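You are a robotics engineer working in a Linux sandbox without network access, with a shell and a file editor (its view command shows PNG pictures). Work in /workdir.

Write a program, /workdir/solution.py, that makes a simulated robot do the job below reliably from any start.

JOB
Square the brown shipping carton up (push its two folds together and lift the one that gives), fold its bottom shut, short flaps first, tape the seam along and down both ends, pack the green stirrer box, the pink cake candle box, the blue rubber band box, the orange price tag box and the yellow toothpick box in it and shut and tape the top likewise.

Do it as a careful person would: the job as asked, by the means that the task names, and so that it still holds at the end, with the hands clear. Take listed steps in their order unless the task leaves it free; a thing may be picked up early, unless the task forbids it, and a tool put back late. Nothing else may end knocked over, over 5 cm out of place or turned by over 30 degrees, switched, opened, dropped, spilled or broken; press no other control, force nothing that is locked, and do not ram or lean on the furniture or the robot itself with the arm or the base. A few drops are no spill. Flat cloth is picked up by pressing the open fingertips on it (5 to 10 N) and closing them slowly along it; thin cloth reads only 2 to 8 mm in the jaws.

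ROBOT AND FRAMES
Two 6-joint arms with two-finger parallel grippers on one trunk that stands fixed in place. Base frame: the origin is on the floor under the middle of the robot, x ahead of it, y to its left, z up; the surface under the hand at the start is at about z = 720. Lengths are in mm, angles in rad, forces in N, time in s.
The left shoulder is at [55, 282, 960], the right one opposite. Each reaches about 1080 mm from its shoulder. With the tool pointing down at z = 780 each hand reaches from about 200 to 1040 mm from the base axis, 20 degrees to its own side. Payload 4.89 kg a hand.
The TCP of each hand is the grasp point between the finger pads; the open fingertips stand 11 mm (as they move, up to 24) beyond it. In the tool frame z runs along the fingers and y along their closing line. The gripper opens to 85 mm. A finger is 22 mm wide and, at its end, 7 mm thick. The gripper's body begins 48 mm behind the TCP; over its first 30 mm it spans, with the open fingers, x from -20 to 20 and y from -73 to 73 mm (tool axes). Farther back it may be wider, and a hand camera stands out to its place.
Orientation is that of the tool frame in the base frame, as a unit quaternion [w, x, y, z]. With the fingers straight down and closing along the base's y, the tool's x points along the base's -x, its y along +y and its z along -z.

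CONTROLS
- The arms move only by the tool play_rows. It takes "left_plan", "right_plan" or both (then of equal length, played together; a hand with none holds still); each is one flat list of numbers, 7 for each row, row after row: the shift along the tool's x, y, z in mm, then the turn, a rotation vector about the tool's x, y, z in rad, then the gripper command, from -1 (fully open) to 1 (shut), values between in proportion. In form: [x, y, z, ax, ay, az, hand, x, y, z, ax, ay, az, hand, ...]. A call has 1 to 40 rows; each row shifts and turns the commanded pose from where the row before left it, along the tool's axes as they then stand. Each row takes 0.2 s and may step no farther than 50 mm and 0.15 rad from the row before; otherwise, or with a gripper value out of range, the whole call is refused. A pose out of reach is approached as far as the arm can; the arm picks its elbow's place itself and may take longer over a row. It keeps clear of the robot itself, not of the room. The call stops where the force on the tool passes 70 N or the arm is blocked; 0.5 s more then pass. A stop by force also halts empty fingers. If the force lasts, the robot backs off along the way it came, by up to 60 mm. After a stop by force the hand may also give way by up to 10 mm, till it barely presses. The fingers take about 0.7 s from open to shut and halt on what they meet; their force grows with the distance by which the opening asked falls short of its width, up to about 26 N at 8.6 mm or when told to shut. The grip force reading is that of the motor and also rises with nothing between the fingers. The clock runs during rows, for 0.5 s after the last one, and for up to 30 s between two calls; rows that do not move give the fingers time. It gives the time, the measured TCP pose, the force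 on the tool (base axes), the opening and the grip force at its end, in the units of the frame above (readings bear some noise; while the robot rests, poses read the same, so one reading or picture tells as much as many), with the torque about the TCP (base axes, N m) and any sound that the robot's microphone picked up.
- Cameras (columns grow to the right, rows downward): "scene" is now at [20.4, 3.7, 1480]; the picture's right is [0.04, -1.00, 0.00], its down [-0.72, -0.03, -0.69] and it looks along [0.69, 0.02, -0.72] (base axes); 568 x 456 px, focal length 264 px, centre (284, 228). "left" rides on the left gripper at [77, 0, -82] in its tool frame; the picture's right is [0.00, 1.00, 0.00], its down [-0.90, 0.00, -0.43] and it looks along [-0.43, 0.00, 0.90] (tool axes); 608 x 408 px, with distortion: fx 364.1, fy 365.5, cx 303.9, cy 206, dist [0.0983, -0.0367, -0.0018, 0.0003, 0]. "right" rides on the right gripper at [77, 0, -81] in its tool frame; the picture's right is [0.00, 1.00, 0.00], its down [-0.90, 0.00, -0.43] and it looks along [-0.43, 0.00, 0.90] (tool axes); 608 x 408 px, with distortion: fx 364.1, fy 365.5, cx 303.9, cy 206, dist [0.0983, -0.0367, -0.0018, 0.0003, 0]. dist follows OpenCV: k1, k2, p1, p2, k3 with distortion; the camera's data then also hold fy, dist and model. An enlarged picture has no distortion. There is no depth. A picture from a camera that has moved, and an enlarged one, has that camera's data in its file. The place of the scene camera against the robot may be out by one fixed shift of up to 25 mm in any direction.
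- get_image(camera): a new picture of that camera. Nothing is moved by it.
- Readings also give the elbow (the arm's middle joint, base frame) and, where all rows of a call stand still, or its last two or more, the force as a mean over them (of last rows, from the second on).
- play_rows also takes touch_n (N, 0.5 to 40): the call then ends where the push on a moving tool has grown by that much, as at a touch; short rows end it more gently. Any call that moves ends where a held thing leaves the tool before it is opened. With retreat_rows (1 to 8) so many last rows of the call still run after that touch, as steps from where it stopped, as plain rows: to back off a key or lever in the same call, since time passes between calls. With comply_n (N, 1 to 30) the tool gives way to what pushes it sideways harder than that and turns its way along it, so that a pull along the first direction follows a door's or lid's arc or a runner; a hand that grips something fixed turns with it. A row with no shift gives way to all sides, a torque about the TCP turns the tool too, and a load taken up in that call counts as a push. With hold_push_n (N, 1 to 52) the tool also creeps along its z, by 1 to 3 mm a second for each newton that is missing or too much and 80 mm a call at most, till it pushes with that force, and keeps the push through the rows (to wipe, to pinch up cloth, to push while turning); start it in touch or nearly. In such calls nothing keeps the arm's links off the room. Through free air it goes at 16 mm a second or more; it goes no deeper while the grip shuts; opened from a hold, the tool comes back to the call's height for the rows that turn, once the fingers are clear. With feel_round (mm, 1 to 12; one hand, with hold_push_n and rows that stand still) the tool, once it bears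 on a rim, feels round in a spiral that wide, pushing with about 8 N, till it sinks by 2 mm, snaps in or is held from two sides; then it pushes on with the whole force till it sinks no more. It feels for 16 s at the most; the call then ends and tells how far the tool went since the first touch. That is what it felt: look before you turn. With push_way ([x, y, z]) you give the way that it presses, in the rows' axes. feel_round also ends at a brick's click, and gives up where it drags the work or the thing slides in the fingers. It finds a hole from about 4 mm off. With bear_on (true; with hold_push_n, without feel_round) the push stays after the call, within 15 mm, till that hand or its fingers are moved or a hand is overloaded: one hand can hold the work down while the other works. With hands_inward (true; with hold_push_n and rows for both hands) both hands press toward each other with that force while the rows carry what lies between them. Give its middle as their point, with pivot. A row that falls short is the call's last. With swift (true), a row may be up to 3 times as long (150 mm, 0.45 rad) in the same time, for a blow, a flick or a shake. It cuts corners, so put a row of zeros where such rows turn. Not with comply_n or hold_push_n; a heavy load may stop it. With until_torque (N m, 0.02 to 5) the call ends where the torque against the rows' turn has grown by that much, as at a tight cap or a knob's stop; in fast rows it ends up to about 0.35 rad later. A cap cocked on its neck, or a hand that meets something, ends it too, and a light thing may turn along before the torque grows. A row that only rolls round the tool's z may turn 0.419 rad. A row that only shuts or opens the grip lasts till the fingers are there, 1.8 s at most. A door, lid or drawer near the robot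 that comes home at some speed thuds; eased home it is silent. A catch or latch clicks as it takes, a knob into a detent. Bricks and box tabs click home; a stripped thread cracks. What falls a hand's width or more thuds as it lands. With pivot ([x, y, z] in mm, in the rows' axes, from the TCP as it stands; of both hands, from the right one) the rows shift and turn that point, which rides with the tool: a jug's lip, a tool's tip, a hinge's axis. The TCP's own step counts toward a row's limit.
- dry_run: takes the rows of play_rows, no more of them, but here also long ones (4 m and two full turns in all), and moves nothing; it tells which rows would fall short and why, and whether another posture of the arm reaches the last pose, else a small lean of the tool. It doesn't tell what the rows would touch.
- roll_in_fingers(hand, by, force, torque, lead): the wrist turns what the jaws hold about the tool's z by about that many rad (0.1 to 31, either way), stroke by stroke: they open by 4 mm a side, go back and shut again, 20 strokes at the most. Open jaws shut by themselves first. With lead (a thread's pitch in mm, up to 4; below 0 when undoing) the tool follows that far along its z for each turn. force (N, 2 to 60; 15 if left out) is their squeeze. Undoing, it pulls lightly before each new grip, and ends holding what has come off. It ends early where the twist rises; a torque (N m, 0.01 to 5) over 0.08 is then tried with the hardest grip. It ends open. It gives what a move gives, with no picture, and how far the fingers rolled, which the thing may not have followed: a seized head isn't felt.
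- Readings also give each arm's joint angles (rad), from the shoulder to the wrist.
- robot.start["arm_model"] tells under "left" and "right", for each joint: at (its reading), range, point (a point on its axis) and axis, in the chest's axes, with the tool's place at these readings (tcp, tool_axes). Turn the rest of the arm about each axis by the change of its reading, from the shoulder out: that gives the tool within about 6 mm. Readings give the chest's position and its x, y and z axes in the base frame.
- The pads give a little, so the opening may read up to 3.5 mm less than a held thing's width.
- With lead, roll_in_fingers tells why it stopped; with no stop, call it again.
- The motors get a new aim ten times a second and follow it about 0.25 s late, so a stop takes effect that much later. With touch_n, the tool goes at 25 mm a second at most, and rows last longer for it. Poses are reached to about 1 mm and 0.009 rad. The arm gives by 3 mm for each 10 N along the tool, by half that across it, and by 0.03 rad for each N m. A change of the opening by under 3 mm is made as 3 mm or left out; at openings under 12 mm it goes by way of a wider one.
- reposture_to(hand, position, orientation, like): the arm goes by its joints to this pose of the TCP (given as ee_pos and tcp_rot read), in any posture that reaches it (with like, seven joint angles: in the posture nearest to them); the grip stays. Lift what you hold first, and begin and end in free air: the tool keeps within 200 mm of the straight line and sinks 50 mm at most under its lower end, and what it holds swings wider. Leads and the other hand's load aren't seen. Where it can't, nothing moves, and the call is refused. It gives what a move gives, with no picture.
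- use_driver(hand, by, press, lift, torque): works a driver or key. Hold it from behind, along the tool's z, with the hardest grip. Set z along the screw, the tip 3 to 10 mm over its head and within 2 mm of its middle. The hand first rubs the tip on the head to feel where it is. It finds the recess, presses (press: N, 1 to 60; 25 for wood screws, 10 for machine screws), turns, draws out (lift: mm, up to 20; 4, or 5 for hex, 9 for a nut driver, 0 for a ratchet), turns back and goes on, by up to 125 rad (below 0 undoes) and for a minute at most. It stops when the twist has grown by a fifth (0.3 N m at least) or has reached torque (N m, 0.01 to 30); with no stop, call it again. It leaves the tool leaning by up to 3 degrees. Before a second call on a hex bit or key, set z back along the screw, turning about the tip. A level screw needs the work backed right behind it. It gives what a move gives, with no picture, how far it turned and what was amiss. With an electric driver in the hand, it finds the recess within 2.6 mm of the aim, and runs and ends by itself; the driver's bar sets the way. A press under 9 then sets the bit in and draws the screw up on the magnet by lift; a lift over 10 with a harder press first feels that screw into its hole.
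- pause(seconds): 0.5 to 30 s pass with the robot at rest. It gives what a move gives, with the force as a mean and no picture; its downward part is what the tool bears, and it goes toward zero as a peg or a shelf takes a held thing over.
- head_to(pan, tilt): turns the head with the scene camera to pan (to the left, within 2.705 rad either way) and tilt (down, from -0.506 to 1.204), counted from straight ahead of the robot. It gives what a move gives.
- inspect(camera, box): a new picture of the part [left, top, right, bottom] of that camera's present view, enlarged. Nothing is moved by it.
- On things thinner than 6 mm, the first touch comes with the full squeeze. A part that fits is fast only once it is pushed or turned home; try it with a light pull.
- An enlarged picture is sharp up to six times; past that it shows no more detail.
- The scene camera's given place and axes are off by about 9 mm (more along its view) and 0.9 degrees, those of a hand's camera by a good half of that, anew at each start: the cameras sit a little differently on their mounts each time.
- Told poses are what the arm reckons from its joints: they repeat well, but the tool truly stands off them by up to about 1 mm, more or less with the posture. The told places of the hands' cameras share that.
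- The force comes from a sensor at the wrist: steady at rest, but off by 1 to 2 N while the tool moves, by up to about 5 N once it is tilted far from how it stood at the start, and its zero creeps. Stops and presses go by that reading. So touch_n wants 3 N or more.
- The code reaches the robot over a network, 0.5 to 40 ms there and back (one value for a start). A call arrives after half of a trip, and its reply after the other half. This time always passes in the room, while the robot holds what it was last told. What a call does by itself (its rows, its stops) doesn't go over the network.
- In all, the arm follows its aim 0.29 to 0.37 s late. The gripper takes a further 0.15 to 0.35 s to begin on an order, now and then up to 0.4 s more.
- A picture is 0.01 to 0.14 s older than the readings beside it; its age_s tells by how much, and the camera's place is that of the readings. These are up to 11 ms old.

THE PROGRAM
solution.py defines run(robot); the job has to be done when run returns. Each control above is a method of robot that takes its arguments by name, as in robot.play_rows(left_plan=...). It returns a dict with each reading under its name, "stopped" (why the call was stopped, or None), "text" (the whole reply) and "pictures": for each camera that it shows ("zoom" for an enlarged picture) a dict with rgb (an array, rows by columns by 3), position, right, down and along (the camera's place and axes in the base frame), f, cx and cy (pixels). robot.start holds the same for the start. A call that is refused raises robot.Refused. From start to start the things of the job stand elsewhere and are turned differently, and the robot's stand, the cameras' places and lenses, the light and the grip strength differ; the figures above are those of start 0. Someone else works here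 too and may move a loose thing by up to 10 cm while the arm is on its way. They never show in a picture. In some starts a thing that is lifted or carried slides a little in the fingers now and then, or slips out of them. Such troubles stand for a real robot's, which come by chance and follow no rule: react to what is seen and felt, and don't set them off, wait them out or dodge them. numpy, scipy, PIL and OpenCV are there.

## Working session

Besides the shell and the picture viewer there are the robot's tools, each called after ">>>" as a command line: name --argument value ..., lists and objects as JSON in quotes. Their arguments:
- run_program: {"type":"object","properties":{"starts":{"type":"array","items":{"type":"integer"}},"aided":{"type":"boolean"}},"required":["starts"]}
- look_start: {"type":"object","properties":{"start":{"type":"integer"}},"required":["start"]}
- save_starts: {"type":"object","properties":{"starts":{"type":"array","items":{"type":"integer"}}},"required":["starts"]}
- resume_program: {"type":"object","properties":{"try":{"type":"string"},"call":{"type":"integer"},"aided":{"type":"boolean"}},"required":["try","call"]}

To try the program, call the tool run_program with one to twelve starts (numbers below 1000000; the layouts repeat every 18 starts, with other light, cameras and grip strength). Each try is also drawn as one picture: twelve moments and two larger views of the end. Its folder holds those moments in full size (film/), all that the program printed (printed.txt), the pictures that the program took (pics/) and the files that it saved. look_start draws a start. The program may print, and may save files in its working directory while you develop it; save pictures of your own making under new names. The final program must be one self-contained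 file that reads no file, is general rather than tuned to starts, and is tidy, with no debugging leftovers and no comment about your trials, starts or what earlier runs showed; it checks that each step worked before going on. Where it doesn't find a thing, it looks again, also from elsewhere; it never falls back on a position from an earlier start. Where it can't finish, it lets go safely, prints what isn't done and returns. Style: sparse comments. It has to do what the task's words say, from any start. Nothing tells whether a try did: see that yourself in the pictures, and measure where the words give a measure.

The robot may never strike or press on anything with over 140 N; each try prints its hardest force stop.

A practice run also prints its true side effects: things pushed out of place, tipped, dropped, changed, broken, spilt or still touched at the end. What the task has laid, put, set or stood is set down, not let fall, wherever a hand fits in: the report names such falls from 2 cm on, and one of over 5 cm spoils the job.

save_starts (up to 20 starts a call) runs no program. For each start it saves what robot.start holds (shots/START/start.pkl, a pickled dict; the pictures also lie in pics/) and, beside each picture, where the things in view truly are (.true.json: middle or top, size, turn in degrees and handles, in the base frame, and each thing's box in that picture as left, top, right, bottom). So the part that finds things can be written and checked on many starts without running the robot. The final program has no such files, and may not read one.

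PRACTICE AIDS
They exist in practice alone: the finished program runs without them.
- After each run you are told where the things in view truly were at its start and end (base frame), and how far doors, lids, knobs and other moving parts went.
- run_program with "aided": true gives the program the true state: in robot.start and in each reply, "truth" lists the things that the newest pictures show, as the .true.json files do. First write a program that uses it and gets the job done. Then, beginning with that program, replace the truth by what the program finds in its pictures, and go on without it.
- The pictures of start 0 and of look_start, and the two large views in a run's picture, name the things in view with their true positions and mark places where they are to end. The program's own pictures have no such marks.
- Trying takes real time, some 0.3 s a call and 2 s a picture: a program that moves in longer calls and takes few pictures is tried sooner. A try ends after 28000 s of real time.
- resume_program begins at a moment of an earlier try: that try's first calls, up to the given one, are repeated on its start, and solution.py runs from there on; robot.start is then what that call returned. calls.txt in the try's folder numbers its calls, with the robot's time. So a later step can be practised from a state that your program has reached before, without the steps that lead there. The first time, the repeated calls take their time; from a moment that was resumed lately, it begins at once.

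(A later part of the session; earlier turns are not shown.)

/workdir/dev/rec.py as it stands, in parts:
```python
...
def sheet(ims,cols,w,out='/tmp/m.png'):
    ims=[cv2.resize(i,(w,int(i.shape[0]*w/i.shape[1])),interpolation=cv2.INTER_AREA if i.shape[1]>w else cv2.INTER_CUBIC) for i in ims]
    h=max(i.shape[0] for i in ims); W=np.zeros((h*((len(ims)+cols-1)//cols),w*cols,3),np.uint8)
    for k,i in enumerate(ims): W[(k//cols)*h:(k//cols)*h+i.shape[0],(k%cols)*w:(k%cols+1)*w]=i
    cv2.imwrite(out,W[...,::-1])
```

>>> run_program --starts '[1008,1029,1048,1071,1095,1115,1121,1144,1154,1183,1196,1212]'

```text
start 1008: the program ran to its end; ended at 610 s after 365 calls; force stops 0; side effects: none; picture: runs/036_start1008/film.png
truly, at the start (base frame, mm): brown shipping carton middle [739.0, 10.0, 722.0], turned -96.0 degrees; green stirrer box middle [625.0, 222.0, 747.0], turned -92.0 degrees; brown shipping carton inside top [695.0, 14.0, 793.0], turned -96.0 degrees; pink cake candle box middle [710.0, 222.0, 745.0], turned -86.0 degrees; blue rubber band box middle [755.0, -306.0, 749.0], turned -96.0 degrees; orange price tag box middle [792.0, 222.0, 746.0], turned -93.0 degrees; yellow toothpick box middle [665.0, -302.0, 747.0], turned -90.0 degrees; brown shipping carton back bottom flap middle [640.0, -121.0, 731.0], turned to 0.0 degrees (shut 90.0, open 0.0); brown shipping carton back wall middle [726.0, -129.0, 731.0], turned to 178.0 degrees (shut 90.0, open 0.0); long goods board middle [750.0, 222.0, 730.0], turned -90.0 degrees; short goods board middle [713.0, -304.0, 726.0], turned -93.0 degrees; brown shipping carton front bottom flap middle [653.0, 18.0, 722.0], turned to 0.0 degrees (shut 90.0, open 0.0); brown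 shipping carton left bottom flap middle [661.0, 53.0, 728.0], turned to 0.0 degrees (shut 90.0, open 0.0); brown shipping carton back top flap middle [812.0, -138.0, 731.0], turned to 0.0 degrees (shut 90.0, open 0.0); brown shipping carton left wall middle [743.0, 45.0, 728.0], turned to 2.0 degrees (shut 90.0, open 0.0); rubber ball middle [875.0, 222.0, 754.0], turned -90.0 degrees
truly, at the end (base frame, mm): brown shipping carton middle [691.0, 19.0, 772.0], turned -3.0 degrees; green stirrer box middle [737.0, -55.0, 742.0], turned -93.0 degrees; brown shipping carton front top flap middle [689.0, -16.0, 823.0], turned to 90.3 degrees (shut 90.0, open 0.0); long goods board middle [750.0, 222.0, 730.0], turned -90.0 degrees; short goods board middle [713.0, -304.0, 726.0], turned -93.0 degrees; brown shipping carton left top flap middle [619.0, -47.0, 819.0], turned to 90.0 degrees (shut 90.0, open 0.0); brown shipping carton right top flap middle [761.0, -58.0, 819.0], turned to 90.0 degrees (shut 90.0, open 0.0); red tape gun middle [769.0, -495.0, 749.0], turned -8.0 degrees; brown shipping carton back top flap middle [691.0, -89.0, 823.0], turned to 90.2 degrees (shut 90.0, open 0.0); rubber ball middle [875.0, 222.0, 754.0], turned -90.0 degrees; brown shipping carton left wall middle [583.0, -47.0, 772.0], turned to 87.3 degrees (shut 90.0, open 0.0); brown shipping carton right wall middle [797.0, -58.0, 772.0], turned to 87.3 degrees (shut 90.0, open 0.0); brown shipping carton back wall middle [689.0, -125.0, 772.0], turned to 92.7 degrees (shut 90.0, open 0.0); brown shipping carton back bottom flap middle [691.0, -89.0, 722.0], turned to 90.0 degrees (shut 90.0, open 0.0); shipping carton leaflet middle [1066.0, -131.0, 853.0], turned -103.0 degrees
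truly, parts that move: brown shipping carton back bottom flap turns from 90 (shut) to 0 (open) degrees: 0 at the start, 0 to 90.4 on the way, 90 at the end; brown shipping carton back wall turns from 90 (shut) to 0 (open) degrees: 178 at the start, 45.2 to 178 on the way, 92.7 at the end; brown shipping carton front bottom flap turns from 90 (shut) to 0 (open) degrees: 0 at the start, 0 to 90.3 on the way, 90 at the end; brown shipping carton left bottom flap turns from 90 (shut) to 0 (open) degrees: 0 at the start, 0 to 93.9 on the way, 89.7 at the end; brown shipping carton back top flap turns from 90 (shut) to 0 (open) degrees: 0 at the start, -95.9 to 90.3 on the way, 90.2 at the end; brown shipping carton left wall turns from 90 (shut) to 0 (open) degrees: 2 at the start, 2 to 134.8 on the way, 87.3 at the end; brown shipping carton right bottom flap turns from 90 (shut) to 0 (open) degrees: -0 at the start, -0 to 91.8 on the way, 89.7 at the end; brown shipping carton left top flap turns from 90 (shut) to 0 (open) degrees: 0 at the start, 0 to 90 on the way, 90 at the end
The carton is packed, shut and taped.

start 1029: the program ran to its end; ended at 629 s after 375 calls; force stops 0; side effects: none; picture: runs/036_start1029/film.png
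truly, at the start (base frame, mm): brown shipping carton middle [736.0, 7.0, 722.0], turned -92.0 degrees; green stirrer box middle [618.0, 225.0, 747.0], turned -96.0 degrees; brown shipping carton inside top [691.0, 8.0, 793.0], turned -92.0 degrees; pink cake candle box middle [702.0, 219.0, 745.0], turned -90.0 degrees; blue rubber band box middle [711.0, -306.0, 749.0], turned -87.0 degrees; orange price tag box middle [809.0, 297.0, 744.0], turned -56.0 degrees; yellow toothpick box middle [622.0, -316.0, 747.0], turned -81.0 degrees; short goods board middle [670.0, -311.0, 726.0], turned -84.0 degrees; long goods board middle [742.0, 217.0, 730.0], turned -94.0 degrees; brown shipping carton right bottom flap middle [648.0, -166.0, 724.0], turned to -0.0 degrees (shut 90.0, open 0.0); red tape gun middle [753.0, -475.0, 749.0], turned 10.0 degrees; brown shipping carton right wall middle [730.0, -169.0, 724.0], turned to 2.0 degrees (shut 90.0, open 0.0); brown shipping carton back bottom flap middle [645.0, -131.0, 731.0], turned to 0.0 degrees (shut 90.0, open 0.0); brown shipping carton back wall middle [731.0, -133.0, 731.0], turned to 178.0 degrees (shut 90.0, open 0.0); brown shipping carton left bottom flap middle [654.0, 44.0, 728.0], turned to 0.0 degrees (shut 90.0, open 0.0); brown shipping carton right top flap middle [813.0, -171.0, 724.0], turned to -0.0 degrees (shut 90.0, open 0.0)
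truly, at the end (base frame, mm): brown shipping carton middle [695.0, 15.0, 772.0], turned -4.0 degrees; brown shipping carton front top flap middle [692.0, -20.0, 823.0], turned to 90.2 degrees (shut 90.0, open 0.0); long goods board middle [742.0, 217.0, 730.0], turned -94.0 degrees; short goods board middle [670.0, -311.0, 726.0], turned -84.0 degrees; brown shipping carton left top flap middle [622.0, -50.0, 819.0], turned to 89.9 degrees (shut 90.0, open 0.0); brown shipping carton right top flap middle [764.0, -63.0, 819.0], turned to 89.9 degrees (shut 90.0, open 0.0); red tape gun middle [759.0, -491.0, 749.0], turned -5.0 degrees; rubber ball middle [867.0, 208.0, 754.0], turned -94.0 degrees; brown shipping carton back top flap middle [694.0, -93.0, 823.0], turned to 90.1 degrees (shut 90.0, open 0.0); brown shipping carton left wall middle [586.0, -50.0, 772.0], turned to 87.3 degrees (shut 90.0, open 0.0); brown shipping carton right wall middle [800.0, -64.0, 772.0], turned to 87.3 degrees (shut 90.0, open 0.0); brown shipping carton back wall middle [691.0, -129.0, 772.0], turned to 92.7 degrees (shut 90.0, open 0.0); brown shipping carton left bottom flap middle [622.0, -50.0, 725.0], turned to 89.7 degrees (shut 90.0, open 0.0); brown shipping carton back bottom flap middle [694.0, -93.0, 722.0], turned to 90.0 degrees (shut 90.0, open 0.0); shipping carton leaflet middle [1063.0, -200.0, 853.0], turned -97.0 degrees
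truly, parts that move: brown shipping carton right bottom flap turns from 90 (shut) to 0 (open) degrees: -0 at the start, -0 to 91.9 on the way, 89.7 at the end; brown shipping carton right wall turns from 90 (shut) to 0 (open) degrees: 2 at the start, 2 to 134.6 on the way, 87.3 at the end; brown shipping carton back bottom flap turns from 90 (shut) to 0 (open) degrees: 0 at the start, 0 to 90.4 on the way, 90 at the end; brown shipping carton back wall turns from 90 (shut) to 0 (open) degrees: 178 at the start, 45.4 to 178 on the way, 92.7 at the end; brown shipping carton left bottom flap turns from 90 (shut) to 0 (open) degrees: 0 at the start, 0 to 92 on the way, 89.7 at the end; brown shipping carton right top flap turns from 90 (shut) to 0 (open) degrees: -0 at the start, -0 to 91.3 on the way, 89.9 at the end; brown shipping carton left wall turns from 90 (shut) to 0 (open) degrees: 2 at the start, 2 to 134.6 on the way, 87.3 at the end; brown shipping carton front bottom flap turns from 90 (shut) to 0 (open) degrees: 0 at the start, 0 to 90.3 on the way, 90 at the end
The carton is packed, shut and taped.

start 1048: the program ran to its end; ended at 636 s after 394 calls; force stops 0; side effects: none; picture: runs/036_start1048/film.png
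truly, at the start (base frame, mm): green stirrer box middle [709.0, 123.0, 747.0], turned -94.0 degrees; brown shipping carton inside top [805.0, -96.0, 793.0], turned -93.0 degrees; pink cake candle box middle [794.0, 120.0, 745.0], turned -88.0 degrees; blue rubber band box middle [828.0, -400.0, 749.0], turned -95.0 degrees; orange price tag box middle [875.0, 71.0, 746.0], turned -115.0 degrees; yellow toothpick box middle [739.0, -396.0, 747.0], turned -89.0 degrees; short goods board middle [787.0, -398.0, 726.0], turned -92.0 degrees; brown shipping carton right bottom flap middle [756.0, -269.0, 724.0], turned to -0.0 degrees (shut 90.0, open 0.0); brown shipping carton back bottom flap middle [754.0, -234.0, 731.0], turned to 0.0 degrees (shut 90.0, open 0.0); brown shipping carton right wall middle [839.0, -274.0, 724.0], turned to 2.0 degrees (shut 90.0, open 0.0); brown shipping carton back wall middle [841.0, -239.0, 731.0], turned to 178.0 degrees (shut 90.0, open 0.0); red tape gun middle [849.0, -576.0, 749.0], turned 4.0 degrees; brown shipping carton right top flap middle [921.0, -279.0, 724.0], turned to -0.0 degrees (shut 90.0, open 0.0); long goods board middle [834.0, 118.0, 730.0], turned -92.0 degrees; brown shipping carton back top flap middle [927.0, -244.0, 731.0], turned to 0.0 degrees (shut 90.0, open 0.0); brown shipping carton front bottom flap middle [763.0, -94.0, 722.0], turned to 0.0 degrees (shut 90.0, open 0.0)
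truly, at the end (base frame, mm): brown shipping carton middle [758.0, -45.0, 772.0], turned -3.0 degrees; green stirrer box middle [808.0, -119.0, 742.0], turned -93.0 degrees; brown shipping carton front top flap middle [756.0, -81.0, 823.0], turned to 90.3 degrees (shut 90.0, open 0.0); long goods board middle [834.0, 118.0, 730.0], turned -92.0 degrees; short goods board middle [787.0, -398.0, 726.0], turned -92.0 degrees; brown shipping carton left top flap middle [687.0, -112.0, 819.0], turned to 90.0 degrees (shut 90.0, open 0.0); red tape gun middle [852.0, -588.0, 749.0], turned -7.0 degrees; brown shipping carton right top flap middle [829.0, -122.0, 819.0], turned to 90.0 degrees (shut 90.0, open 0.0); brown shipping carton back top flap middle [759.0, -153.0, 823.0], turned to 90.2 degrees (shut 90.0, open 0.0); brown shipping carton front bottom flap middle [756.0, -81.0, 722.0], turned to 90.0 degrees (shut 90.0, open 0.0); rubber ball middle [959.0, 114.0, 754.0], turned -92.0 degrees; brown shipping carton left wall middle [651.0, -112.0, 772.0], turned to 87.3 degrees (shut 90.0, open 0.0); brown shipping carton right wall middle [864.0, -123.0, 772.0], turned to 87.3 degrees (shut 90.0, open 0.0); brown shipping carton left bottom flap middle [687.0, -112.0, 725.0], turned to 89.7 degrees (shut 90.0, open 0.0); brown shipping carton back wall middle [757.0, -189.0, 772.0], turned to 92.7 degrees (shut 90.0, open 0.0); shipping carton leaflet middle [1162.0, -298.0, 853.0], turned -99.0 degrees
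truly, parts that move: brown shipping carton right bottom flap turns from 90 (shut) to 0 (open) degrees: -0 at the start, -0 to 91.7 on the way, 89.7 at the end; brown shipping carton back bottom flap turns from 90 (shut) to 0 (open) degrees: 0 at the start, 0 to 90.4 on the way, 90 at the end; brown shipping carton right wall turns from 90 (shut) to 0 (open) degrees: 2 at the start, 2 to 89 on the way, 87.3 at the end; brown shipping carton back wall turns from 90 (shut) to 0 (open) degrees: 178 at the start, 45 to 178 on the way, 92.7 at the end; brown shipping carton right top flap turns from 90 (shut) to 0 (open) degrees: -0 at the start, -0 to 90.2 on the way, 90 at the end; brown shipping carton back top flap turns from 90 (shut) to 0 (open) degrees: 0 at the start, -93.7 to 90.3 on the way, 90.2 at the end; brown shipping carton front bottom flap turns from 90 (shut) to 0 (open) degrees: 0 at the start, 0 to 90.4 on the way, 90 at the end; brown shipping carton left bottom flap turns from 90 (shut) to 0 (open) degrees: 0 at the start, 0 to 91.2 on the way, 89.7 at the end
The carton is packed, shut and taped.

start 1071: the program ran to its end; ended at 677 s after 401 calls; force stops 0; side effects: none; picture: runs/036_start1071/film.png
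truly, at the start (base frame, mm): brown shipping carton middle [774.0, 13.0, 722.0], turned -83.0 degrees; green stirrer box middle [713.0, 224.0, 747.0], turned -96.0 degrees; brown shipping carton inside top [730.0, 7.0, 793.0], turned -83.0 degrees; pink cake candle box middle [810.0, 222.0, 745.0], turned -86.0 degrees; blue rubber band box middle [827.0, -320.0, 749.0], turned -97.0 degrees; orange price tag box middle [897.0, 172.0, 746.0], turned 52.0 degrees; yellow toothpick box middle [737.0, -314.0, 747.0], turned -91.0 degrees; short goods board middle [785.0, -317.0, 726.0], turned -94.0 degrees; brown shipping carton left bottom flap middle [688.0, 37.0, 728.0], turned to 0.0 degrees (shut 90.0, open 0.0); brown shipping carton right bottom flap middle [715.0, -171.0, 724.0], turned to -0.0 degrees (shut 90.0, open 0.0); brown shipping carton left wall middle [770.0, 48.0, 728.0], turned to 2.0 degrees (shut 90.0, open 0.0); brown shipping carton front bottom flap middle [689.0, 2.0, 722.0], turned to 0.0 degrees (shut 90.0, open 0.0); brown shipping carton back bottom flap middle [706.0, -137.0, 731.0], turned to 0.0 degrees (shut 90.0, open 0.0); brown shipping carton right wall middle [796.0, -161.0, 724.0], turned to 2.0 degrees (shut 90.0, open 0.0); long goods board middle [850.0, 222.0, 730.0], turned -90.0 degrees; brown shipping carton back wall middle [792.0, -126.0, 731.0], turned to 178.0 degrees (shut 90.0, open 0.0)
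truly, at the end (base frame, mm): brown shipping carton middle [754.0, 18.0, 772.0], turned -3.0 degrees; brown shipping carton front top flap middle [752.0, -18.0, 823.0], turned to 90.3 degrees (shut 90.0, open 0.0); short goods board middle [785.0, -317.0, 726.0], turned -94.0 degrees; brown shipping carton left top flap middle [683.0, -49.0, 819.0], turned to 90.0 degrees (shut 90.0, open 0.0); long goods board middle [850.0, 222.0, 730.0], turned -90.0 degrees; red tape gun middle [865.0, -510.0, 749.0], turned 2.0 degrees; brown shipping carton right top flap middle [825.0, -59.0, 819.0], turned to 90.0 degrees (shut 90.0, open 0.0); brown shipping carton back top flap middle [755.0, -90.0, 823.0], turned to 90.2 degrees (shut 90.0, open 0.0); brown shipping carton front bottom flap middle [752.0, -18.0, 722.0], turned to 90.0 degrees (shut 90.0, open 0.0); brown shipping carton left wall middle [647.0, -48.0, 772.0], turned to 87.3 degrees (shut 90.0, open 0.0); brown shipping carton right wall middle [860.0, -60.0, 772.0], turned to 87.3 degrees (shut 90.0, open 0.0); rubber ball middle [975.0, 222.0, 754.0], turned -90.0 degrees; brown shipping carton left bottom flap middle [683.0, -49.0, 725.0], turned to 89.7 degrees (shut 90.0, open 0.0); brown shipping carton back wall middle [753.0, -126.0, 772.0], turned to 92.7 degrees (shut 90.0, open 0.0)
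truly, parts that move: brown shipping carton left bottom flap turns from 90 (shut) to 0 (open) degrees: 0 at the start, 0 to 92.2 on the way, 89.7 at the end; brown shipping carton right bottom flap turns from 90 (shut) to 0 (open) degrees: -0 at the start, -0 to 92.2 on the way, 89.7 at the end; brown shipping carton left wall turns from 90 (shut) to 0 (open) degrees: 2 at the start, 2 to 135 on the way, 87.3 at the end; brown shipping carton front bottom flap turns from 90 (shut) to 0 (open) degrees: 0 at the start, 0 to 90.3 on the way, 90 at the end; brown shipping carton back bottom flap turns from 90 (shut) to 0 (open) degrees: 0 at the start, 0 to 90.4 on the way, 90 at the end; brown shipping carton right wall turns from 90 (shut) to 0 (open) degrees: 2 at the start, 2 to 135 on the way, 87.3 at the end; brown shipping carton back wall turns from 90 (shut) to 0 (open) degrees: 178 at the start, 45 to 178 on the way, 92.7 at the end; brown shipping carton left top flap turns from 90 (shut) to 0 (open) degrees: 0 at the start, 0 to 92 on the way, 90 at the end
The carton is packed, shut and taped.

start 1095: the program ran to its end; ended at 88 s after 53 calls; force stops 0; side effects: none; picture: runs/036_start1095/film.png
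truly, at the start (base frame, mm): brown shipping carton middle [762.0, -97.0, 722.0], turned -96.0 degrees; green stirrer box middle [609.0, 152.0, 747.0], turned -104.0 degrees; brown shipping carton inside top [718.0, -93.0, 793.0], turned -96.0 degrees; pink cake candle box middle [707.0, 113.0, 745.0], turned -88.0 degrees; blue rubber band box middle [745.0, -402.0, 749.0], turned -95.0 degrees; orange price tag box middle [789.0, 110.0, 746.0], turned -95.0 degrees; yellow toothpick box middle [655.0, -398.0, 747.0], turned -89.0 degrees; short goods board middle [703.0, -401.0, 726.0], turned -92.0 degrees; brown shipping carton right bottom flap middle [663.0, -263.0, 724.0], turned to -0.0 degrees (shut 90.0, open 0.0); brown shipping carton back bottom flap middle [662.0, -228.0, 731.0], turned to 0.0 degrees (shut 90.0, open 0.0); brown shipping carton right wall middle [745.0, -272.0, 724.0], turned to 2.0 degrees (shut 90.0, open 0.0); brown shipping carton back wall middle [748.0, -237.0, 731.0], turned to 178.0 degrees (shut 90.0, open 0.0); brown shipping carton right top flap middle [827.0, -280.0, 724.0], turned to -0.0 degrees (shut 90.0, open 0.0); brown shipping carton back top flap middle [834.0, -245.0, 731.0], turned to 0.0 degrees (shut 90.0, open 0.0); red tape gun middle [760.0, -573.0, 749.0], turned 10.0 degrees; long goods board middle [747.0, 112.0, 730.0], turned -92.0 degrees
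truly, at the end (base frame, mm): brown shipping carton middle [762.0, -97.0, 722.0], turned -96.0 degrees; green stirrer box middle [609.0, 152.0, 747.0], turned -104.0 degrees; brown shipping carton inside top [718.0, -93.0, 793.0], turned -96.0 degrees; pink cake candle box middle [707.0, 113.0, 745.0], turned -88.0 degrees; blue rubber band box middle [745.0, -402.0, 749.0], turned -95.0 degrees; orange price tag box middle [789.0, 110.0, 746.0], turned -95.0 degrees; yellow toothpick box middle [655.0, -398.0, 747.0], turned -89.0 degrees; red tape gun middle [760.0, -573.0, 749.0], turned 10.0 degrees; long goods board middle [747.0, 112.0, 730.0], turned -92.0 degrees; rubber ball middle [872.0, 107.0, 754.0], turned -92.0 degrees; brown shipping carton left bottom flap middle [684.0, -54.0, 728.0], turned to 0.0 degrees (shut 90.0, open 0.0); brown shipping carton left wall middle [766.0, -62.0, 728.0], turned to 2.0 degrees (shut 90.0, open 0.0); brown shipping carton left top flap middle [848.0, -71.0, 728.0], turned to 0.0 degrees (shut 90.0, open 0.0); brown shipping carton front bottom flap middle [677.0, -89.0, 722.0], turned to 0.0 degrees (shut 90.0, open 0.0); short goods board middle [703.0, -401.0, 726.0], turned -92.0 degrees
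truly, parts that move: brown shipping carton right bottom flap turns from 90 (shut) to 0 (open) degrees: -0 at the start, -0 to -0 on the way, -0 at the end; brown shipping carton back bottom flap turns from 90 (shut) to 0 (open) degrees: 0 at the start, 0 to 0 on the way, 0 at the end; brown shipping carton right wall turns from 90 (shut) to 0 (open) degrees: 2 at the start, 2 to 2 on the way, 2 at the end; brown shipping carton back wall turns from 90 (shut) to 0 (open) degrees: 178 at the start, 178 to 178 on the way, 178 at the end; brown shipping carton right top flap turns from 90 (shut) to 0 (open) degrees: -0 at the start, -0 to -0 on the way, -0 at the end; brown shipping carton back top flap turns from 90 (shut) to 0 (open) degrees: 0 at the start, 0 to 0 on the way, 0 at the end; brown shipping carton left bottom flap turns from 90 (shut) to 0 (open) degrees: 0 at the start, 0 to 0 on the way, 0 at the end; brown shipping carton left wall turns from 90 (shut) to 0 (open) degrees: 2 at the start, 2 to 2 on the way, 2 at the end
Stopped: the goods boards and the table edge were not found. Not done: find the things, square the carton up, stand it bottom up, shut the bottom, tape the bottom, turn it over, pack the goods, shut the top, tape the top.

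start 1115: the program ran to its end; ended at 630 s after 370 calls; force stops 0; side effects: none; picture: runs/036_start1115/film.png
truly, at the start (base frame, mm): brown shipping carton middle [769.0, -8.0, 722.0], turned -84.0 degrees; green stirrer box middle [673.0, 216.0, 747.0], turned -90.0 degrees; brown shipping carton inside top [725.0, -12.0, 793.0], turned -84.0 degrees; pink cake candle box middle [758.0, 218.0, 745.0], turned -84.0 degrees; blue rubber band box middle [805.0, -317.0, 749.0], turned -92.0 degrees; orange price tag box middle [840.0, 221.0, 746.0], turned -91.0 degrees; yellow toothpick box middle [715.0, -319.0, 747.0], turned -86.0 degrees; brown shipping carton back bottom flap middle [698.0, -156.0, 731.0], turned to 0.0 degrees (shut 90.0, open 0.0); short goods board middle [763.0, -318.0, 726.0], turned -89.0 degrees; brown shipping carton back wall middle [784.0, -147.0, 731.0], turned to 178.0 degrees (shut 90.0, open 0.0); brown shipping carton left bottom flap middle [683.0, 19.0, 728.0], turned to 0.0 degrees (shut 90.0, open 0.0); brown shipping carton front bottom flap middle [683.0, -17.0, 722.0], turned to 0.0 degrees (shut 90.0, open 0.0); brown shipping carton back top flap middle [870.0, -138.0, 731.0], turned to 0.0 degrees (shut 90.0, open 0.0); red tape gun middle [808.0, -483.0, 749.0], turned 11.0 degrees; long goods board middle [798.0, 220.0, 730.0], turned -88.0 degrees; brown shipping carton left wall middle [765.0, 27.0, 728.0], turned to 2.0 degrees (shut 90.0, open 0.0)
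truly, at the end (base frame, mm): brown shipping carton middle [709.0, 11.0, 772.0], turned -3.0 degrees; brown shipping carton front top flap middle [707.0, -25.0, 823.0], turned to 90.3 degrees (shut 90.0, open 0.0); short goods board middle [763.0, -318.0, 726.0], turned -89.0 degrees; long goods board middle [798.0, 220.0, 730.0], turned -88.0 degrees; brown shipping carton left top flap middle [637.0, -56.0, 819.0], turned to 90.0 degrees (shut 90.0, open 0.0); red tape gun middle [815.0, -501.0, 749.0], turned -5.0 degrees; brown shipping carton right top flap middle [779.0, -67.0, 819.0], turned to 90.0 degrees (shut 90.0, open 0.0); brown shipping carton back top flap middle [709.0, -97.0, 823.0], turned to 90.2 degrees (shut 90.0, open 0.0); brown shipping carton front bottom flap middle [707.0, -25.0, 722.0], turned to 90.0 degrees (shut 90.0, open 0.0); brown shipping carton left wall middle [601.0, -55.0, 772.0], turned to 87.3 degrees (shut 90.0, open 0.0); brown shipping carton right wall middle [815.0, -67.0, 772.0], turned to 87.3 degrees (shut 90.0, open 0.0); rubber ball middle [923.0, 224.0, 754.0], turned -88.0 degrees; brown shipping carton left bottom flap middle [637.0, -56.0, 725.0], turned to 89.7 degrees (shut 90.0, open 0.0); brown shipping carton back wall middle [707.0, -133.0, 772.0], turned to 92.7 degrees (shut 90.0, open 0.0); brown shipping carton back bottom flap middle [709.0, -97.0, 722.0], turned to 90.0 degrees (shut 90.0, open 0.0)
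truly, parts that move: brown shipping carton back bottom flap turns from 90 (shut) to 0 (open) degrees: 0 at the start, 0 to 90.4 on the way, 90 at the end; brown shipping carton back wall turns from 90 (shut) to 0 (open) degrees: 178 at the start, 45.7 to 178 on the way, 92.7 at the end; brown shipping carton left bottom flap turns from 90 (shut) to 0 (open) degrees: 0 at the start, 0 to 93.2 on the way, 89.7 at the end; brown shipping carton front bottom flap turns from 90 (shut) to 0 (open) degrees: 0 at the start, 0 to 90.3 on the way, 90 at the end; brown shipping carton back top flap turns from 90 (shut) to 0 (open) degrees: 0 at the start, -97 to 90.3 on the way, 90.2 at the end; brown shipping carton left wall turns from 90 (shut) to 0 (open) degrees: 2 at the start, 2 to 134.3 on the way, 87.3 at the end; brown shipping carton right bottom flap turns from 90 (shut) to 0 (open) degrees: -0 at the start, -0 to 91.5 on the way, 89.7 at the end; brown shipping carton left top flap turns from 90 (shut) to 0 (open) degrees: 0 at the start, 0 to 90 on the way, 90 at the end
The carton is packed, shut and taped.

start 1121: the program ran to its end; ended at 602 s after 375 calls; force stops 0; side effects: none; picture: runs/036_start1121/film.png
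truly, at the start (base frame, mm): brown shipping carton middle [754.0, 24.0, 722.0], turned -88.0 degrees; green stirrer box middle [675.0, 222.0, 747.0], turned -92.0 degrees; brown shipping carton inside top [710.0, 22.0, 793.0], turned -88.0 degrees; pink cake candle box middle [760.0, 222.0, 745.0], turned -86.0 degrees; blue rubber band box middle [753.0, -305.0, 749.0], turned -96.0 degrees; orange price tag box middle [842.0, 222.0, 746.0], turned -93.0 degrees; yellow toothpick box middle [663.0, -301.0, 747.0], turned -90.0 degrees; brown shipping carton back bottom flap middle [672.0, -119.0, 731.0], turned to 0.0 degrees (shut 90.0, open 0.0); short goods board middle [711.0, -303.0, 726.0], turned -93.0 degrees; brown shipping carton back wall middle [759.0, -116.0, 731.0], turned to 178.0 degrees (shut 90.0, open 0.0); brown shipping carton left bottom flap middle [671.0, 56.0, 728.0], turned to 0.0 degrees (shut 90.0, open 0.0); brown shipping carton front bottom flap middle [668.0, 21.0, 722.0], turned to 0.0 degrees (shut 90.0, open 0.0); long goods board middle [800.0, 222.0, 730.0], turned -90.0 degrees; brown shipping carton left wall middle [753.0, 59.0, 728.0], turned to 2.0 degrees (shut 90.0, open 0.0); brown shipping carton back top flap middle [845.0, -113.0, 731.0], turned to 0.0 degrees (shut 90.0, open 0.0); brown shipping carton left top flap middle [835.0, 62.0, 728.0], turned to 0.0 degrees (shut 90.0, open 0.0)
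truly, at the end (base frame, mm): brown shipping carton middle [706.0, 26.0, 772.0], turned -4.0 degrees; green stirrer box middle [753.0, -48.0, 742.0], turned -94.0 degrees; brown shipping carton front top flap middle [704.0, -9.0, 823.0], turned to 90.3 degrees (shut 90.0, open 0.0); short goods board middle [711.0, -303.0, 726.0], turned -93.0 degrees; long goods board middle [800.0, 222.0, 730.0], turned -90.0 degrees; brown shipping carton left top flap middle [633.0, -39.0, 819.0], turned to 90.0 degrees (shut 90.0, open 0.0); red tape gun middle [816.0, -489.0, 749.0], turned -6.0 degrees; brown shipping carton right top flap middle [775.0, -52.0, 819.0], turned to 90.0 degrees (shut 90.0, open 0.0); brown shipping carton back top flap middle [705.0, -82.0, 823.0], turned to 90.2 degrees (shut 90.0, open 0.0); brown shipping carton front bottom flap middle [704.0, -9.0, 722.0], turned to 90.0 degrees (shut 90.0, open 0.0); brown shipping carton left wall middle [598.0, -38.0, 772.0], turned to 87.3 degrees (shut 90.0, open 0.0); brown shipping carton right wall middle [811.0, -53.0, 772.0], turned to 87.3 degrees (shut 90.0, open 0.0); rubber ball middle [925.0, 222.0, 754.0], turned -90.0 degrees; brown shipping carton left bottom flap middle [633.0, -39.0, 725.0], turned to 89.7 degrees (shut 90.0, open 0.0); brown shipping carton back wall middle [702.0, -117.0, 772.0], turned to 92.7 degrees (shut 90.0, open 0.0)
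truly, parts that move: brown shipping carton back bottom flap turns from 90 (shut) to 0 (open) degrees: 0 at the start, 0 to 90.4 on the way, 90 at the end; brown shipping carton back wall turns from 90 (shut) to 0 (open) degrees: 178 at the start, 45 to 178 on the way, 92.7 at the end; brown shipping carton left bottom flap turns from 90 (shut) to 0 (open) degrees: 0 at the start, 0 to 91.8 on the way, 89.7 at the end; brown shipping carton front bottom flap turns from 90 (shut) to 0 (open) degrees: 0 at the start, 0 to 90.3 on the way, 90 at the end; brown shipping carton left wall turns from 90 (shut) to 0 (open) degrees: 2 at the start, 2 to 135 on the way, 87.3 at the end; brown shipping carton back top flap turns from 90 (shut) to 0 (open) degrees: 0 at the start, -94.4 to 90.3 on the way, 90.2 at the end; brown shipping carton left top flap turns from 90 (shut) to 0 (open) degrees: 0 at the start, 0 to 90 on the way, 90 at the end; brown shipping carton right bottom flap turns from 90 (shut) to 0 (open) degrees: -0 at the start, -0 to 91.3 on the way, 89.7 at the end
The carton is packed, shut and taped.

start 1144: the program ran to its end; ended at 587 s after 366 calls; force stops 0; side effects: none; picture: runs/036_start1144/film.png
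truly, at the start (base frame, mm): brown shipping carton middle [731.0, 14.0, 722.0], turned -99.0 degrees; green stirrer box middle [626.0, 227.0, 747.0], turned -93.0 degrees; brown shipping carton inside top [687.0, 21.0, 793.0], turned -99.0 degrees; pink cake candle box middle [711.0, 225.0, 745.0], turned -87.0 degrees; blue rubber band box middle [735.0, -312.0, 749.0], turned -92.0 degrees; orange price tag box middle [793.0, 223.0, 746.0], turned -94.0 degrees; yellow toothpick box middle [645.0, -313.0, 747.0], turned -86.0 degrees; short goods board middle [693.0, -313.0, 726.0], turned -89.0 degrees; brown shipping carton right bottom flap middle [622.0, -146.0, 724.0], turned to -0.0 degrees (shut 90.0, open 0.0); brown shipping carton right wall middle [703.0, -159.0, 724.0], turned to 2.0 degrees (shut 90.0, open 0.0); brown shipping carton back bottom flap middle [624.0, -111.0, 731.0], turned to 0.0 degrees (shut 90.0, open 0.0); brown shipping carton back wall middle [709.0, -124.0, 731.0], turned to 178.0 degrees (shut 90.0, open 0.0); brown shipping carton right top flap middle [785.0, -172.0, 724.0], turned to -0.0 degrees (shut 90.0, open 0.0); long goods board middle [751.0, 224.0, 730.0], turned -91.0 degrees; brown shipping carton back top flap middle [794.0, -138.0, 731.0], turned to 0.0 degrees (shut 90.0, open 0.0); red tape gun middle [766.0, -489.0, 749.0], turned 12.0 degrees
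truly, at the end (base frame, mm): brown shipping carton middle [693.0, 19.0, 772.0], turned -4.0 degrees; green stirrer box middle [740.0, -56.0, 742.0], turned -93.0 degrees; brown shipping carton front top flap middle [691.0, -16.0, 823.0], turned to 90.3 degrees (shut 90.0, open 0.0); long goods board middle [751.0, 224.0, 730.0], turned -91.0 degrees; short goods board middle [693.0, -313.0, 726.0], turned -89.0 degrees; brown shipping carton left top flap middle [621.0, -46.0, 819.0], turned to 90.0 degrees (shut 90.0, open 0.0); red tape gun middle [774.0, -505.0, 749.0], turned -4.0 degrees; brown shipping carton right top flap middle [762.0, -59.0, 819.0], turned to 90.0 degrees (shut 90.0, open 0.0); brown shipping carton back top flap middle [692.0, -89.0, 823.0], turned to 90.2 degrees (shut 90.0, open 0.0); rubber ball middle [876.0, 221.0, 754.0], turned -91.0 degrees; brown shipping carton left wall middle [585.0, -46.0, 772.0], turned to 87.3 degrees (shut 90.0, open 0.0); brown shipping carton right wall middle [798.0, -59.0, 772.0], turned to 87.3 degrees (shut 90.0, open 0.0); brown shipping carton left bottom flap middle [621.0, -46.0, 725.0], turned to 89.7 degrees (shut 90.0, open 0.0); brown shipping carton back wall middle [690.0, -124.0, 772.0], turned to 92.7 degrees (shut 90.0, open 0.0); brown shipping carton back bottom flap middle [692.0, -89.0, 722.0], turned to 90.0 degrees (shut 90.0, open 0.0)
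truly, parts that move: brown shipping carton right bottom flap turns from 90 (shut) to 0 (open) degrees: -0 at the start, -0 to 91.4 on the way, 89.7 at the end; brown shipping carton right wall turns from 90 (shut) to 0 (open) degrees: 2 at the start, 2 to 135 on the way, 87.3 at the end; brown shipping carton back bottom flap turns from 90 (shut) to 0 (open) degrees: 0 at the start, 0 to 90.4 on the way, 90 at the end; brown shipping carton back wall turns from 90 (shut) to 0 (open) degrees: 178 at the start, 45 to 178 on the way, 92.7 at the end; brown shipping carton right top flap turns from 90 (shut) to 0 (open) degrees: -0 at the start, -0 to 90.9 on the way, 90 at the end; brown shipping carton back top flap turns from 90 (shut) to 0 (open) degrees: 0 at the start, -96 to 90.3 on the way, 90.2 at the end; brown shipping carton left bottom flap turns from 90 (shut) to 0 (open) degrees: 0 at the start, 0 to 92.8 on the way, 89.7 at the end; brown shipping carton left wall turns from 90 (shut) to 0 (open) degrees: 2 at the start, 2 to 135 on the way, 87.3 at the end
The carton is packed, shut and taped.

start 1154: the program ran to its end; ended at 621 s after 379 calls; force stops 0; side effects: none; picture: runs/036_start1154/film.png
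truly, at the start (base frame, mm): brown shipping carton middle [763.0, 9.0, 722.0], turned -90.0 degrees; green stirrer box middle [623.0, 222.0, 747.0], turned -94.0 degrees; brown shipping carton inside top [718.0, 9.0, 793.0], turned -90.0 degrees; pink cake candle box middle [708.0, 219.0, 745.0], turned -88.0 degrees; blue rubber band box middle [718.0, -304.0, 749.0], turned -91.0 degrees; orange price tag box middle [862.0, 269.0, 746.0], turned 177.0 degrees; yellow toothpick box middle [628.0, -307.0, 747.0], turned -85.0 degrees; short goods board middle [676.0, -306.0, 726.0], turned -88.0 degrees; brown shipping carton right bottom flap middle [680.0, -166.0, 724.0], turned to -0.0 degrees (shut 90.0, open 0.0); brown shipping carton back bottom flap middle [676.0, -131.0, 731.0], turned to 0.0 degrees (shut 90.0, open 0.0); brown shipping carton back wall middle [762.0, -131.0, 731.0], turned to 178.0 degrees (shut 90.0, open 0.0); brown shipping carton right top flap middle [845.0, -166.0, 724.0], turned to -0.0 degrees (shut 90.0, open 0.0); red tape gun middle [760.0, -473.0, 749.0], turned 10.0 degrees; brown shipping carton back top flap middle [849.0, -131.0, 731.0], turned to 0.0 degrees (shut 90.0, open 0.0); brown shipping carton front bottom flap middle [676.0, 9.0, 722.0], turned to 0.0 degrees (shut 90.0, open 0.0); long goods board middle [748.0, 217.0, 730.0], turned -92.0 degrees
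truly, at the end (base frame, mm): brown shipping carton middle [692.0, 20.0, 772.0], turned -3.0 degrees; green stirrer box middle [739.0, -55.0, 742.0], turned -94.0 degrees; brown shipping carton front top flap middle [690.0, -16.0, 823.0], turned to 90.3 degrees (shut 90.0, open 0.0); long goods board middle [748.0, 217.0, 730.0], turned -92.0 degrees; short goods board middle [676.0, -306.0, 726.0], turned -88.0 degrees; brown shipping carton left top flap middle [620.0, -46.0, 819.0], turned to 90.0 degrees (shut 90.0, open 0.0); red tape gun middle [767.0, -488.0, 749.0], turned -6.0 degrees; brown shipping carton right top flap middle [762.0, -57.0, 819.0], turned to 90.0 degrees (shut 90.0, open 0.0); rubber ball middle [873.0, 212.0, 754.0], turned -92.0 degrees; brown shipping carton back top flap middle [692.0, -88.0, 823.0], turned to 90.2 degrees (shut 90.0, open 0.0); brown shipping carton left wall middle [584.0, -46.0, 772.0], turned to 87.3 degrees (shut 90.0, open 0.0); brown shipping carton right wall middle [798.0, -58.0, 772.0], turned to 87.3 degrees (shut 90.0, open 0.0); brown shipping carton back wall middle [690.0, -124.0, 772.0], turned to 92.7 degrees (shut 90.0, open 0.0); brown shipping carton left bottom flap middle [620.0, -46.0, 725.0], turned to 89.7 degrees (shut 90.0, open 0.0); brown shipping carton back bottom flap middle [692.0, -88.0, 722.0], turned to 90.0 degrees (shut 90.0, open 0.0)
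truly, parts that move: brown shipping carton right bottom flap turns from 90 (shut) to 0 (open) degrees: -0 at the start, -0 to 92.7 on the way, 89.7 at the end; brown shipping carton back bottom flap turns from 90 (shut) to 0 (open) degrees: 0 at the start, 0 to 90.4 on the way, 90 at the end; brown shipping carton back wall turns from 90 (shut) to 0 (open) degrees: 178 at the start, 45.4 to 178 on the way, 92.7 at the end; brown shipping carton right top flap turns from 90 (shut) to 0 (open) degrees: -0 at the start, -0 to 91.8 on the way, 90 at the end; brown shipping carton back top flap turns from 90 (shut) to 0 (open) degrees: 0 at the start, -94.7 to 90.4 on the way, 90.2 at the end; brown shipping carton front bottom flap turns from 90 (shut) to 0 (open) degrees: 0 at the start, 0 to 90.3 on the way, 90 at the end; brown shipping carton left bottom flap turns from 90 (shut) to 0 (open) degrees: 0 at the start, 0 to 92.2 on the way, 89.7 at the end; brown shipping carton left wall turns from 90 (shut) to 0 (open) degrees: 2 at the start, 2 to 134.6 on the way, 87.3 at the end
The carton is packed, shut and taped.

start 1183: the program ran to its end; ended at 144 s after 83 calls; force stops 0; side effects: none; picture: runs/036_start1183/film.png
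truly, at the start (base frame, mm): green stirrer box middle [725.0, 222.0, 747.0], turned -92.0 degrees; brown shipping carton inside top [748.0, 24.0, 793.0], turned -99.0 degrees; pink cake candle box middle [810.0, 222.0, 745.0], turned -86.0 degrees; blue rubber band box middle [840.0, -330.0, 749.0], turned -95.0 degrees; orange price tag box middle [897.0, 265.0, 746.0], turned -80.0 degrees; yellow toothpick box middle [750.0, -327.0, 747.0], turned -89.0 degrees; brown shipping carton back bottom flap middle [684.0, -107.0, 731.0], turned to 0.0 degrees (shut 90.0, open 0.0); brown shipping carton right bottom flap middle [682.0, -142.0, 724.0], turned to -0.0 degrees (shut 90.0, open 0.0); brown shipping carton back wall middle [769.0, -121.0, 731.0], turned to 178.0 degrees (shut 90.0, open 0.0); brown shipping carton left bottom flap middle [716.0, 65.0, 728.0], turned to 0.0 degrees (shut 90.0, open 0.0); brown shipping carton front bottom flap middle [706.0, 31.0, 722.0], turned to 0.0 degrees (shut 90.0, open 0.0); short goods board middle [798.0, -329.0, 726.0], turned -92.0 degrees; brown shipping carton back top flap middle [854.0, -135.0, 731.0], turned to 0.0 degrees (shut 90.0, open 0.0); brown shipping carton left wall middle [797.0, 52.0, 728.0], turned to 2.0 degrees (shut 90.0, open 0.0)
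truly, at the end (base frame, mm): brown shipping carton middle [356.0, -251.0, 145.0], turned -130.0 degrees; green stirrer box middle [725.0, 222.0, 747.0], turned -92.0 degrees; pink cake candle box middle [810.0, 222.0, 745.0], turned -86.0 degrees; blue rubber band box middle [840.0, -330.0, 749.0], turned -95.0 degrees; orange price tag box middle [897.0, 265.0, 746.0], turned -80.0 degrees; yellow toothpick box middle [750.0, -327.0, 747.0], turned -89.0 degrees; short goods board middle [798.0, -329.0, 726.0], turned -92.0 degrees; long goods board middle [850.0, 222.0, 730.0], turned -90.0 degrees; red tape gun middle [849.0, -483.0, 749.0], turned 4.0 degrees; rubber ball middle [975.0, 222.0, 754.0], turned -90.0 degrees
truly, parts that move: brown shipping carton back bottom flap turns from 90 (shut) to 0 (open) degrees: 0 at the start, 0 to 0 on the way, -0 at the end; brown shipping carton right bottom flap turns from 90 (shut) to 0 (open) degrees: -0 at the start, -0 to 0.1 on the way, 0.1 at the end; brown shipping carton back wall turns from 90 (shut) to 0 (open) degrees: 178 at the start, 45.6 to 178 on the way, 89.8 at the end; brown shipping carton left bottom flap turns from 90 (shut) to 0 (open) degrees: 0 at the start, 0 to 0 on the way, 0 at the end; brown shipping carton front bottom flap turns from 90 (shut) to 0 (open) degrees: 0 at the start, 0 to 0.1 on the way, 0.1 at the end; brown shipping carton back top flap turns from 90 (shut) to 0 (open) degrees: 0 at the start, 0 to 0.1 on the way, 0.1 at the end; brown shipping carton left wall turns from 90 (shut) to 0 (open) degrees: 2 at the start, 2 to 134.4 on the way, 90.2 at the end; brown shipping carton left top flap turns from 90 (shut) to 0 (open) degrees: 0 at the start, 0 to 0 on the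 way, 0 at the end
Stopped: the carton is not to be seen as it should be. Not done: stand it bottom up, shut the bottom, tape the bottom, turn it over, pack the goods, shut the top, tape the top.

start 1196: the program ran to its end; ended at 637 s after 385 calls; force stops 0; side effects: none; picture: runs/036_start1196/film.png
truly, at the start (base frame, mm): brown shipping carton middle [812.0, -48.0, 722.0], turned -99.0 degrees; green stirrer box middle [661.0, 172.0, 747.0], turned -95.0 degrees; brown shipping carton inside top [768.0, -40.0, 793.0], turned -99.0 degrees; pink cake candle box middle [745.0, 168.0, 745.0], turned -89.0 degrees; blue rubber band box middle [816.0, -357.0, 749.0], turned -97.0 degrees; orange price tag box middle [826.0, 216.0, 746.0], turned 113.0 degrees; yellow toothpick box middle [726.0, -352.0, 747.0], turned -91.0 degrees; long goods board middle [785.0, 166.0, 730.0], turned -93.0 degrees; brown shipping carton left bottom flap middle [736.0, 0.0, 728.0], turned to 0.0 degrees (shut 90.0, open 0.0); rubber ball middle [910.0, 160.0, 754.0], turned -93.0 degrees; brown shipping carton front bottom flap middle [726.0, -34.0, 722.0], turned to 0.0 degrees (shut 90.0, open 0.0)
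truly, at the end (base frame, mm): brown shipping carton middle [704.0, -31.0, 772.0], turned -4.0 degrees; brown shipping carton front top flap middle [701.0, -66.0, 823.0], turned to 90.3 degrees (shut 90.0, open 0.0); short goods board middle [774.0, -355.0, 726.0], turned -94.0 degrees; long goods board middle [785.0, 166.0, 730.0], turned -93.0 degrees; brown shipping carton left top flap middle [631.0, -95.0, 819.0], turned to 90.0 degrees (shut 90.0, open 0.0); red tape gun middle [798.0, -532.0, 749.0], turned -7.0 degrees; brown shipping carton right top flap middle [773.0, -109.0, 819.0], turned to 90.0 degrees (shut 90.0, open 0.0); brown shipping carton back top flap middle [702.0, -139.0, 823.0], turned to 90.2 degrees (shut 90.0, open 0.0); brown shipping carton front bottom flap middle [701.0, -66.0, 722.0], turned to 90.0 degrees (shut 90.0, open 0.0); brown shipping carton left wall middle [595.0, -94.0, 772.0], turned to 87.3 degrees (shut 90.0, open 0.0); rubber ball middle [910.0, 160.0, 754.0], turned -93.0 degrees; brown shipping carton back wall middle [699.0, -174.0, 772.0], turned to 92.7 degrees (shut 90.0, open 0.0); brown shipping carton right wall middle [808.0, -111.0, 772.0], turned to 87.3 degrees (shut 90.0, open 0.0); brown shipping carton back bottom flap middle [702.0, -139.0, 722.0], turned to 90.0 degrees (shut 90.0, open 0.0); shipping carton leaflet middle [1144.0, -231.0, 853.0], turned -105.0 degrees
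truly, parts that move: brown shipping carton left bottom flap turns from 90 (shut) to 0 (open) degrees: 0 at the start, 0 to 93 on the way, 89.7 at the end; brown shipping carton front bottom flap turns from 90 (shut) to 0 (open) degrees: 0 at the start, 0 to 90.3 on the way, 90 at the end; brown shipping carton back bottom flap turns from 90 (shut) to 0 (open) degrees: 0 at the start, 0 to 90.4 on the way, 90 at the end; brown shipping carton right bottom flap turns from 90 (shut) to 0 (open) degrees: -0 at the start, -0 to 91.5 on the way, 89.7 at the end; brown shipping carton back wall turns from 90 (shut) to 0 (open) degrees: 178 at the start, 46.1 to 178 on the way, 92.7 at the end; brown shipping carton left wall turns from 90 (shut) to 0 (open) degrees: 2 at the start, 2 to 133.9 on the way, 87.3 at the end; brown shipping carton right wall turns from 90 (shut) to 0 (open) degrees: 2 at the start, 2 to 133.9 on the way, 87.3 at the end; brown shipping carton right top flap turns from 90 (shut) to 0 (open) degrees: -0 at the start, -0 to 92.7 on the way, 90 at the end
The carton is packed, shut and taped.

start 1212: the program ran to its end; ended at 623 s after 383 calls; force stops 0; side effects: none; picture: runs/036_start1212/film.png
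truly, at the start (base frame, mm): brown shipping carton middle [703.0, -7.0, 722.0], turned -96.0 degrees; green stirrer box middle [615.0, 234.0, 747.0], turned 109.0 degrees; brown shipping carton inside top [659.0, -2.0, 793.0], turned -96.0 degrees; pink cake candle box middle [697.0, 256.0, 745.0], turned -86.0 degrees; blue rubber band box middle [747.0, -319.0, 749.0], turned -90.0 degrees; orange price tag box middle [774.0, 188.0, 746.0], turned 87.0 degrees; yellow toothpick box middle [657.0, -324.0, 747.0], turned -84.0 degrees; short goods board middle [705.0, -321.0, 726.0], turned -87.0 degrees; brown shipping carton right bottom flap middle [601.0, -172.0, 724.0], turned to -0.0 degrees (shut 90.0, open 0.0); brown shipping carton right wall middle [683.0, -181.0, 724.0], turned to 2.0 degrees (shut 90.0, open 0.0); brown shipping carton back bottom flap middle [601.0, -136.0, 731.0], turned to 0.0 degrees (shut 90.0, open 0.0); brown shipping carton back wall middle [687.0, -146.0, 731.0], turned to 178.0 degrees (shut 90.0, open 0.0); long goods board middle [752.0, 211.0, 730.0], turned -86.0 degrees; brown shipping carton right top flap middle [765.0, -190.0, 724.0], turned to -0.0 degrees (shut 90.0, open 0.0); rubber ball middle [877.0, 219.0, 754.0], turned -86.0 degrees; brown shipping carton back top flap middle [773.0, -156.0, 731.0], turned to 0.0 degrees (shut 90.0, open 0.0)
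truly, at the end (base frame, mm): brown shipping carton middle [692.0, 5.0, 772.0], turned -2.0 degrees; brown shipping carton front top flap middle [691.0, -31.0, 823.0], turned to 90.3 degrees (shut 90.0, open 0.0); short goods board middle [705.0, -321.0, 726.0], turned -87.0 degrees; long goods board middle [752.0, 211.0, 730.0], turned -86.0 degrees; brown shipping carton left top flap middle [621.0, -63.0, 819.0], turned to 90.0 degrees (shut 90.0, open 0.0); red tape gun middle [768.0, -489.0, 749.0], turned -6.0 degrees; brown shipping carton right top flap middle [764.0, -71.0, 819.0], turned to 90.0 degrees (shut 90.0, open 0.0); brown shipping carton back top flap middle [694.0, -103.0, 823.0], turned to 90.2 degrees (shut 90.0, open 0.0); rubber ball middle [877.0, 219.0, 754.0], turned -86.0 degrees; brown shipping carton back wall middle [693.0, -139.0, 772.0], turned to 92.7 degrees (shut 90.0, open 0.0); brown shipping carton left wall middle [586.0, -64.0, 772.0], turned to 87.3 degrees (shut 90.0, open 0.0); brown shipping carton right wall middle [799.0, -71.0, 772.0], turned to 87.3 degrees (shut 90.0, open 0.0); brown shipping carton left bottom flap middle [621.0, -63.0, 725.0], turned to 89.7 degrees (shut 90.0, open 0.0); brown shipping carton back bottom flap middle [694.0, -103.0, 722.0], turned to 90.0 degrees (shut 90.0, open 0.0); shipping carton leaflet middle [996.0, -116.0, 853.0], turned -85.0 degrees
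truly, parts that move: brown shipping carton right bottom flap turns from 90 (shut) to 0 (open) degrees: -0 at the start, -0 to 91.2 on the way, 89.7 at the end; brown shipping carton right wall turns from 90 (shut) to 0 (open) degrees: 2 at the start, 2 to 134.8 on the way, 87.3 at the end; brown shipping carton back bottom flap turns from 90 (shut) to 0 (open) degrees: 0 at the start, 0 to 90.4 on the way, 90 at the end; brown shipping carton back wall turns from 90 (shut) to 0 (open) degrees: 178 at the start, 45.2 to 178 on the way, 92.7 at the end; brown shipping carton right top flap turns from 90 (shut) to 0 (open) degrees: -0 at the start, -0 to 91.5 on the way, 90 at the end; brown shipping carton back top flap turns from 90 (shut) to 0 (open) degrees: 0 at the start, -97.4 to 90.3 on the way, 90.2 at the end; brown shipping carton left bottom flap turns from 90 (shut) to 0 (open) degrees: 0 at the start, 0 to 92.7 on the way, 89.7 at the end; brown shipping carton left wall turns from 90 (shut) to 0 (open) degrees: 2 at the start, 2 to 134.8 on the way, 87.3 at the end
The carton is packed, shut and taped.
```

```bash
cd /workdir; ls runs/036_start1183/film runs/036_start1183/pics | tr '\n' ' '; echo; tail -32 runs/036_start1183/calls.txt | cut -c1-200; python3 - <<'E'
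import cv2,glob,sys
sys.path.insert(0,'/workdir/dev'); from rec import sheet
f=sorted(glob.glob('/workdir/runs/036_start1183/film/*'))[4:]
z=sorted(glob.glob('/workdir/runs/036_start1183/pics/*zoom.png'))[-4:]
sheet([cv2.imread(p)[...,::-1] for p in f+z],4,320)
E
```

```text
runs/036_start1183/film: 00_0s.png 01_8s.png 02_31s.png 03_36s.png 04_47s.png 05_58s.png 06_71s.png 07_90s.png 08_102s.png 09_109s.png 10_123s.png 11_144s.png  runs/036_start1183/pics: 000_left.json 000_left.png 000_right.json 000_right.png 000_scene.json 000_scene.png 003_scene.json 003_scene.png 005_zoom.json 005_zoom.png 006_zoom.json 006_zoom.png 007_zoom.json 007_zoom.png 011_left.json 011_left.png 012_right.json 012_right.png 015_left.json 015_left.png 016_right.json 016_right.png 020_left.json 020_left.png 021_right.json 021_right.png 022_zoom.json 022_zoom.png 024_zoom.json 024_zoom.png 026_zoom.json 026_zoom.png 027_zoom.json 027_zoom.png 033_zoom.json 033_zoom.png 034_zoom.json 034_zoom.png 036_zoom.json 036_zoom.png 037_zoom.json 037_zoom.png 042_zoom.json 042_zoom.png 043_zoom.json 043_zoom.png 046_zoom.json 046_zoom.png 047_zoom.json 047_zoom.png 077_zoom.json 077_zoom.png 089_zoom.json 089_zoom.png 090_zoom.json 090_zoom.png 095_left.json 095_left.png 096_right.json 096_right.png 
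52 74.8 s play_rows
53 75.7 s play_rows
54 76.6 s play_rows
55 77.5 s play_rows
56 78.4 s play_rows
57 79.3 s play_rows
58 80.2 s play_rows
59 81.2 s play_rows
60 89.7 s pause
61 92.8 s play_rows
62 94.7 s play_rows
63 97.8 s play_rows
64 97.9 s inspect
65 102.3 s play_rows
66 104.2 s play_rows
67 107.5 s play_rows
68 108.8 s play_rows
69 110.1 s play_rows
70 111.0 s play_rows
71 112.7 s play_rows
72 116.2 s play_rows
73 116.3 s inspect
74 117.0 s inspect
75 123.0 s play_rows
76 126.2 s play_rows
77 127.2 s pause
78 127.2 s get_image
79 127.3 s get_image
80 139.0 s play_rows
81 140.6 s play_rows
82 142.1 s play_rows
83 143.6 s play_rows
```

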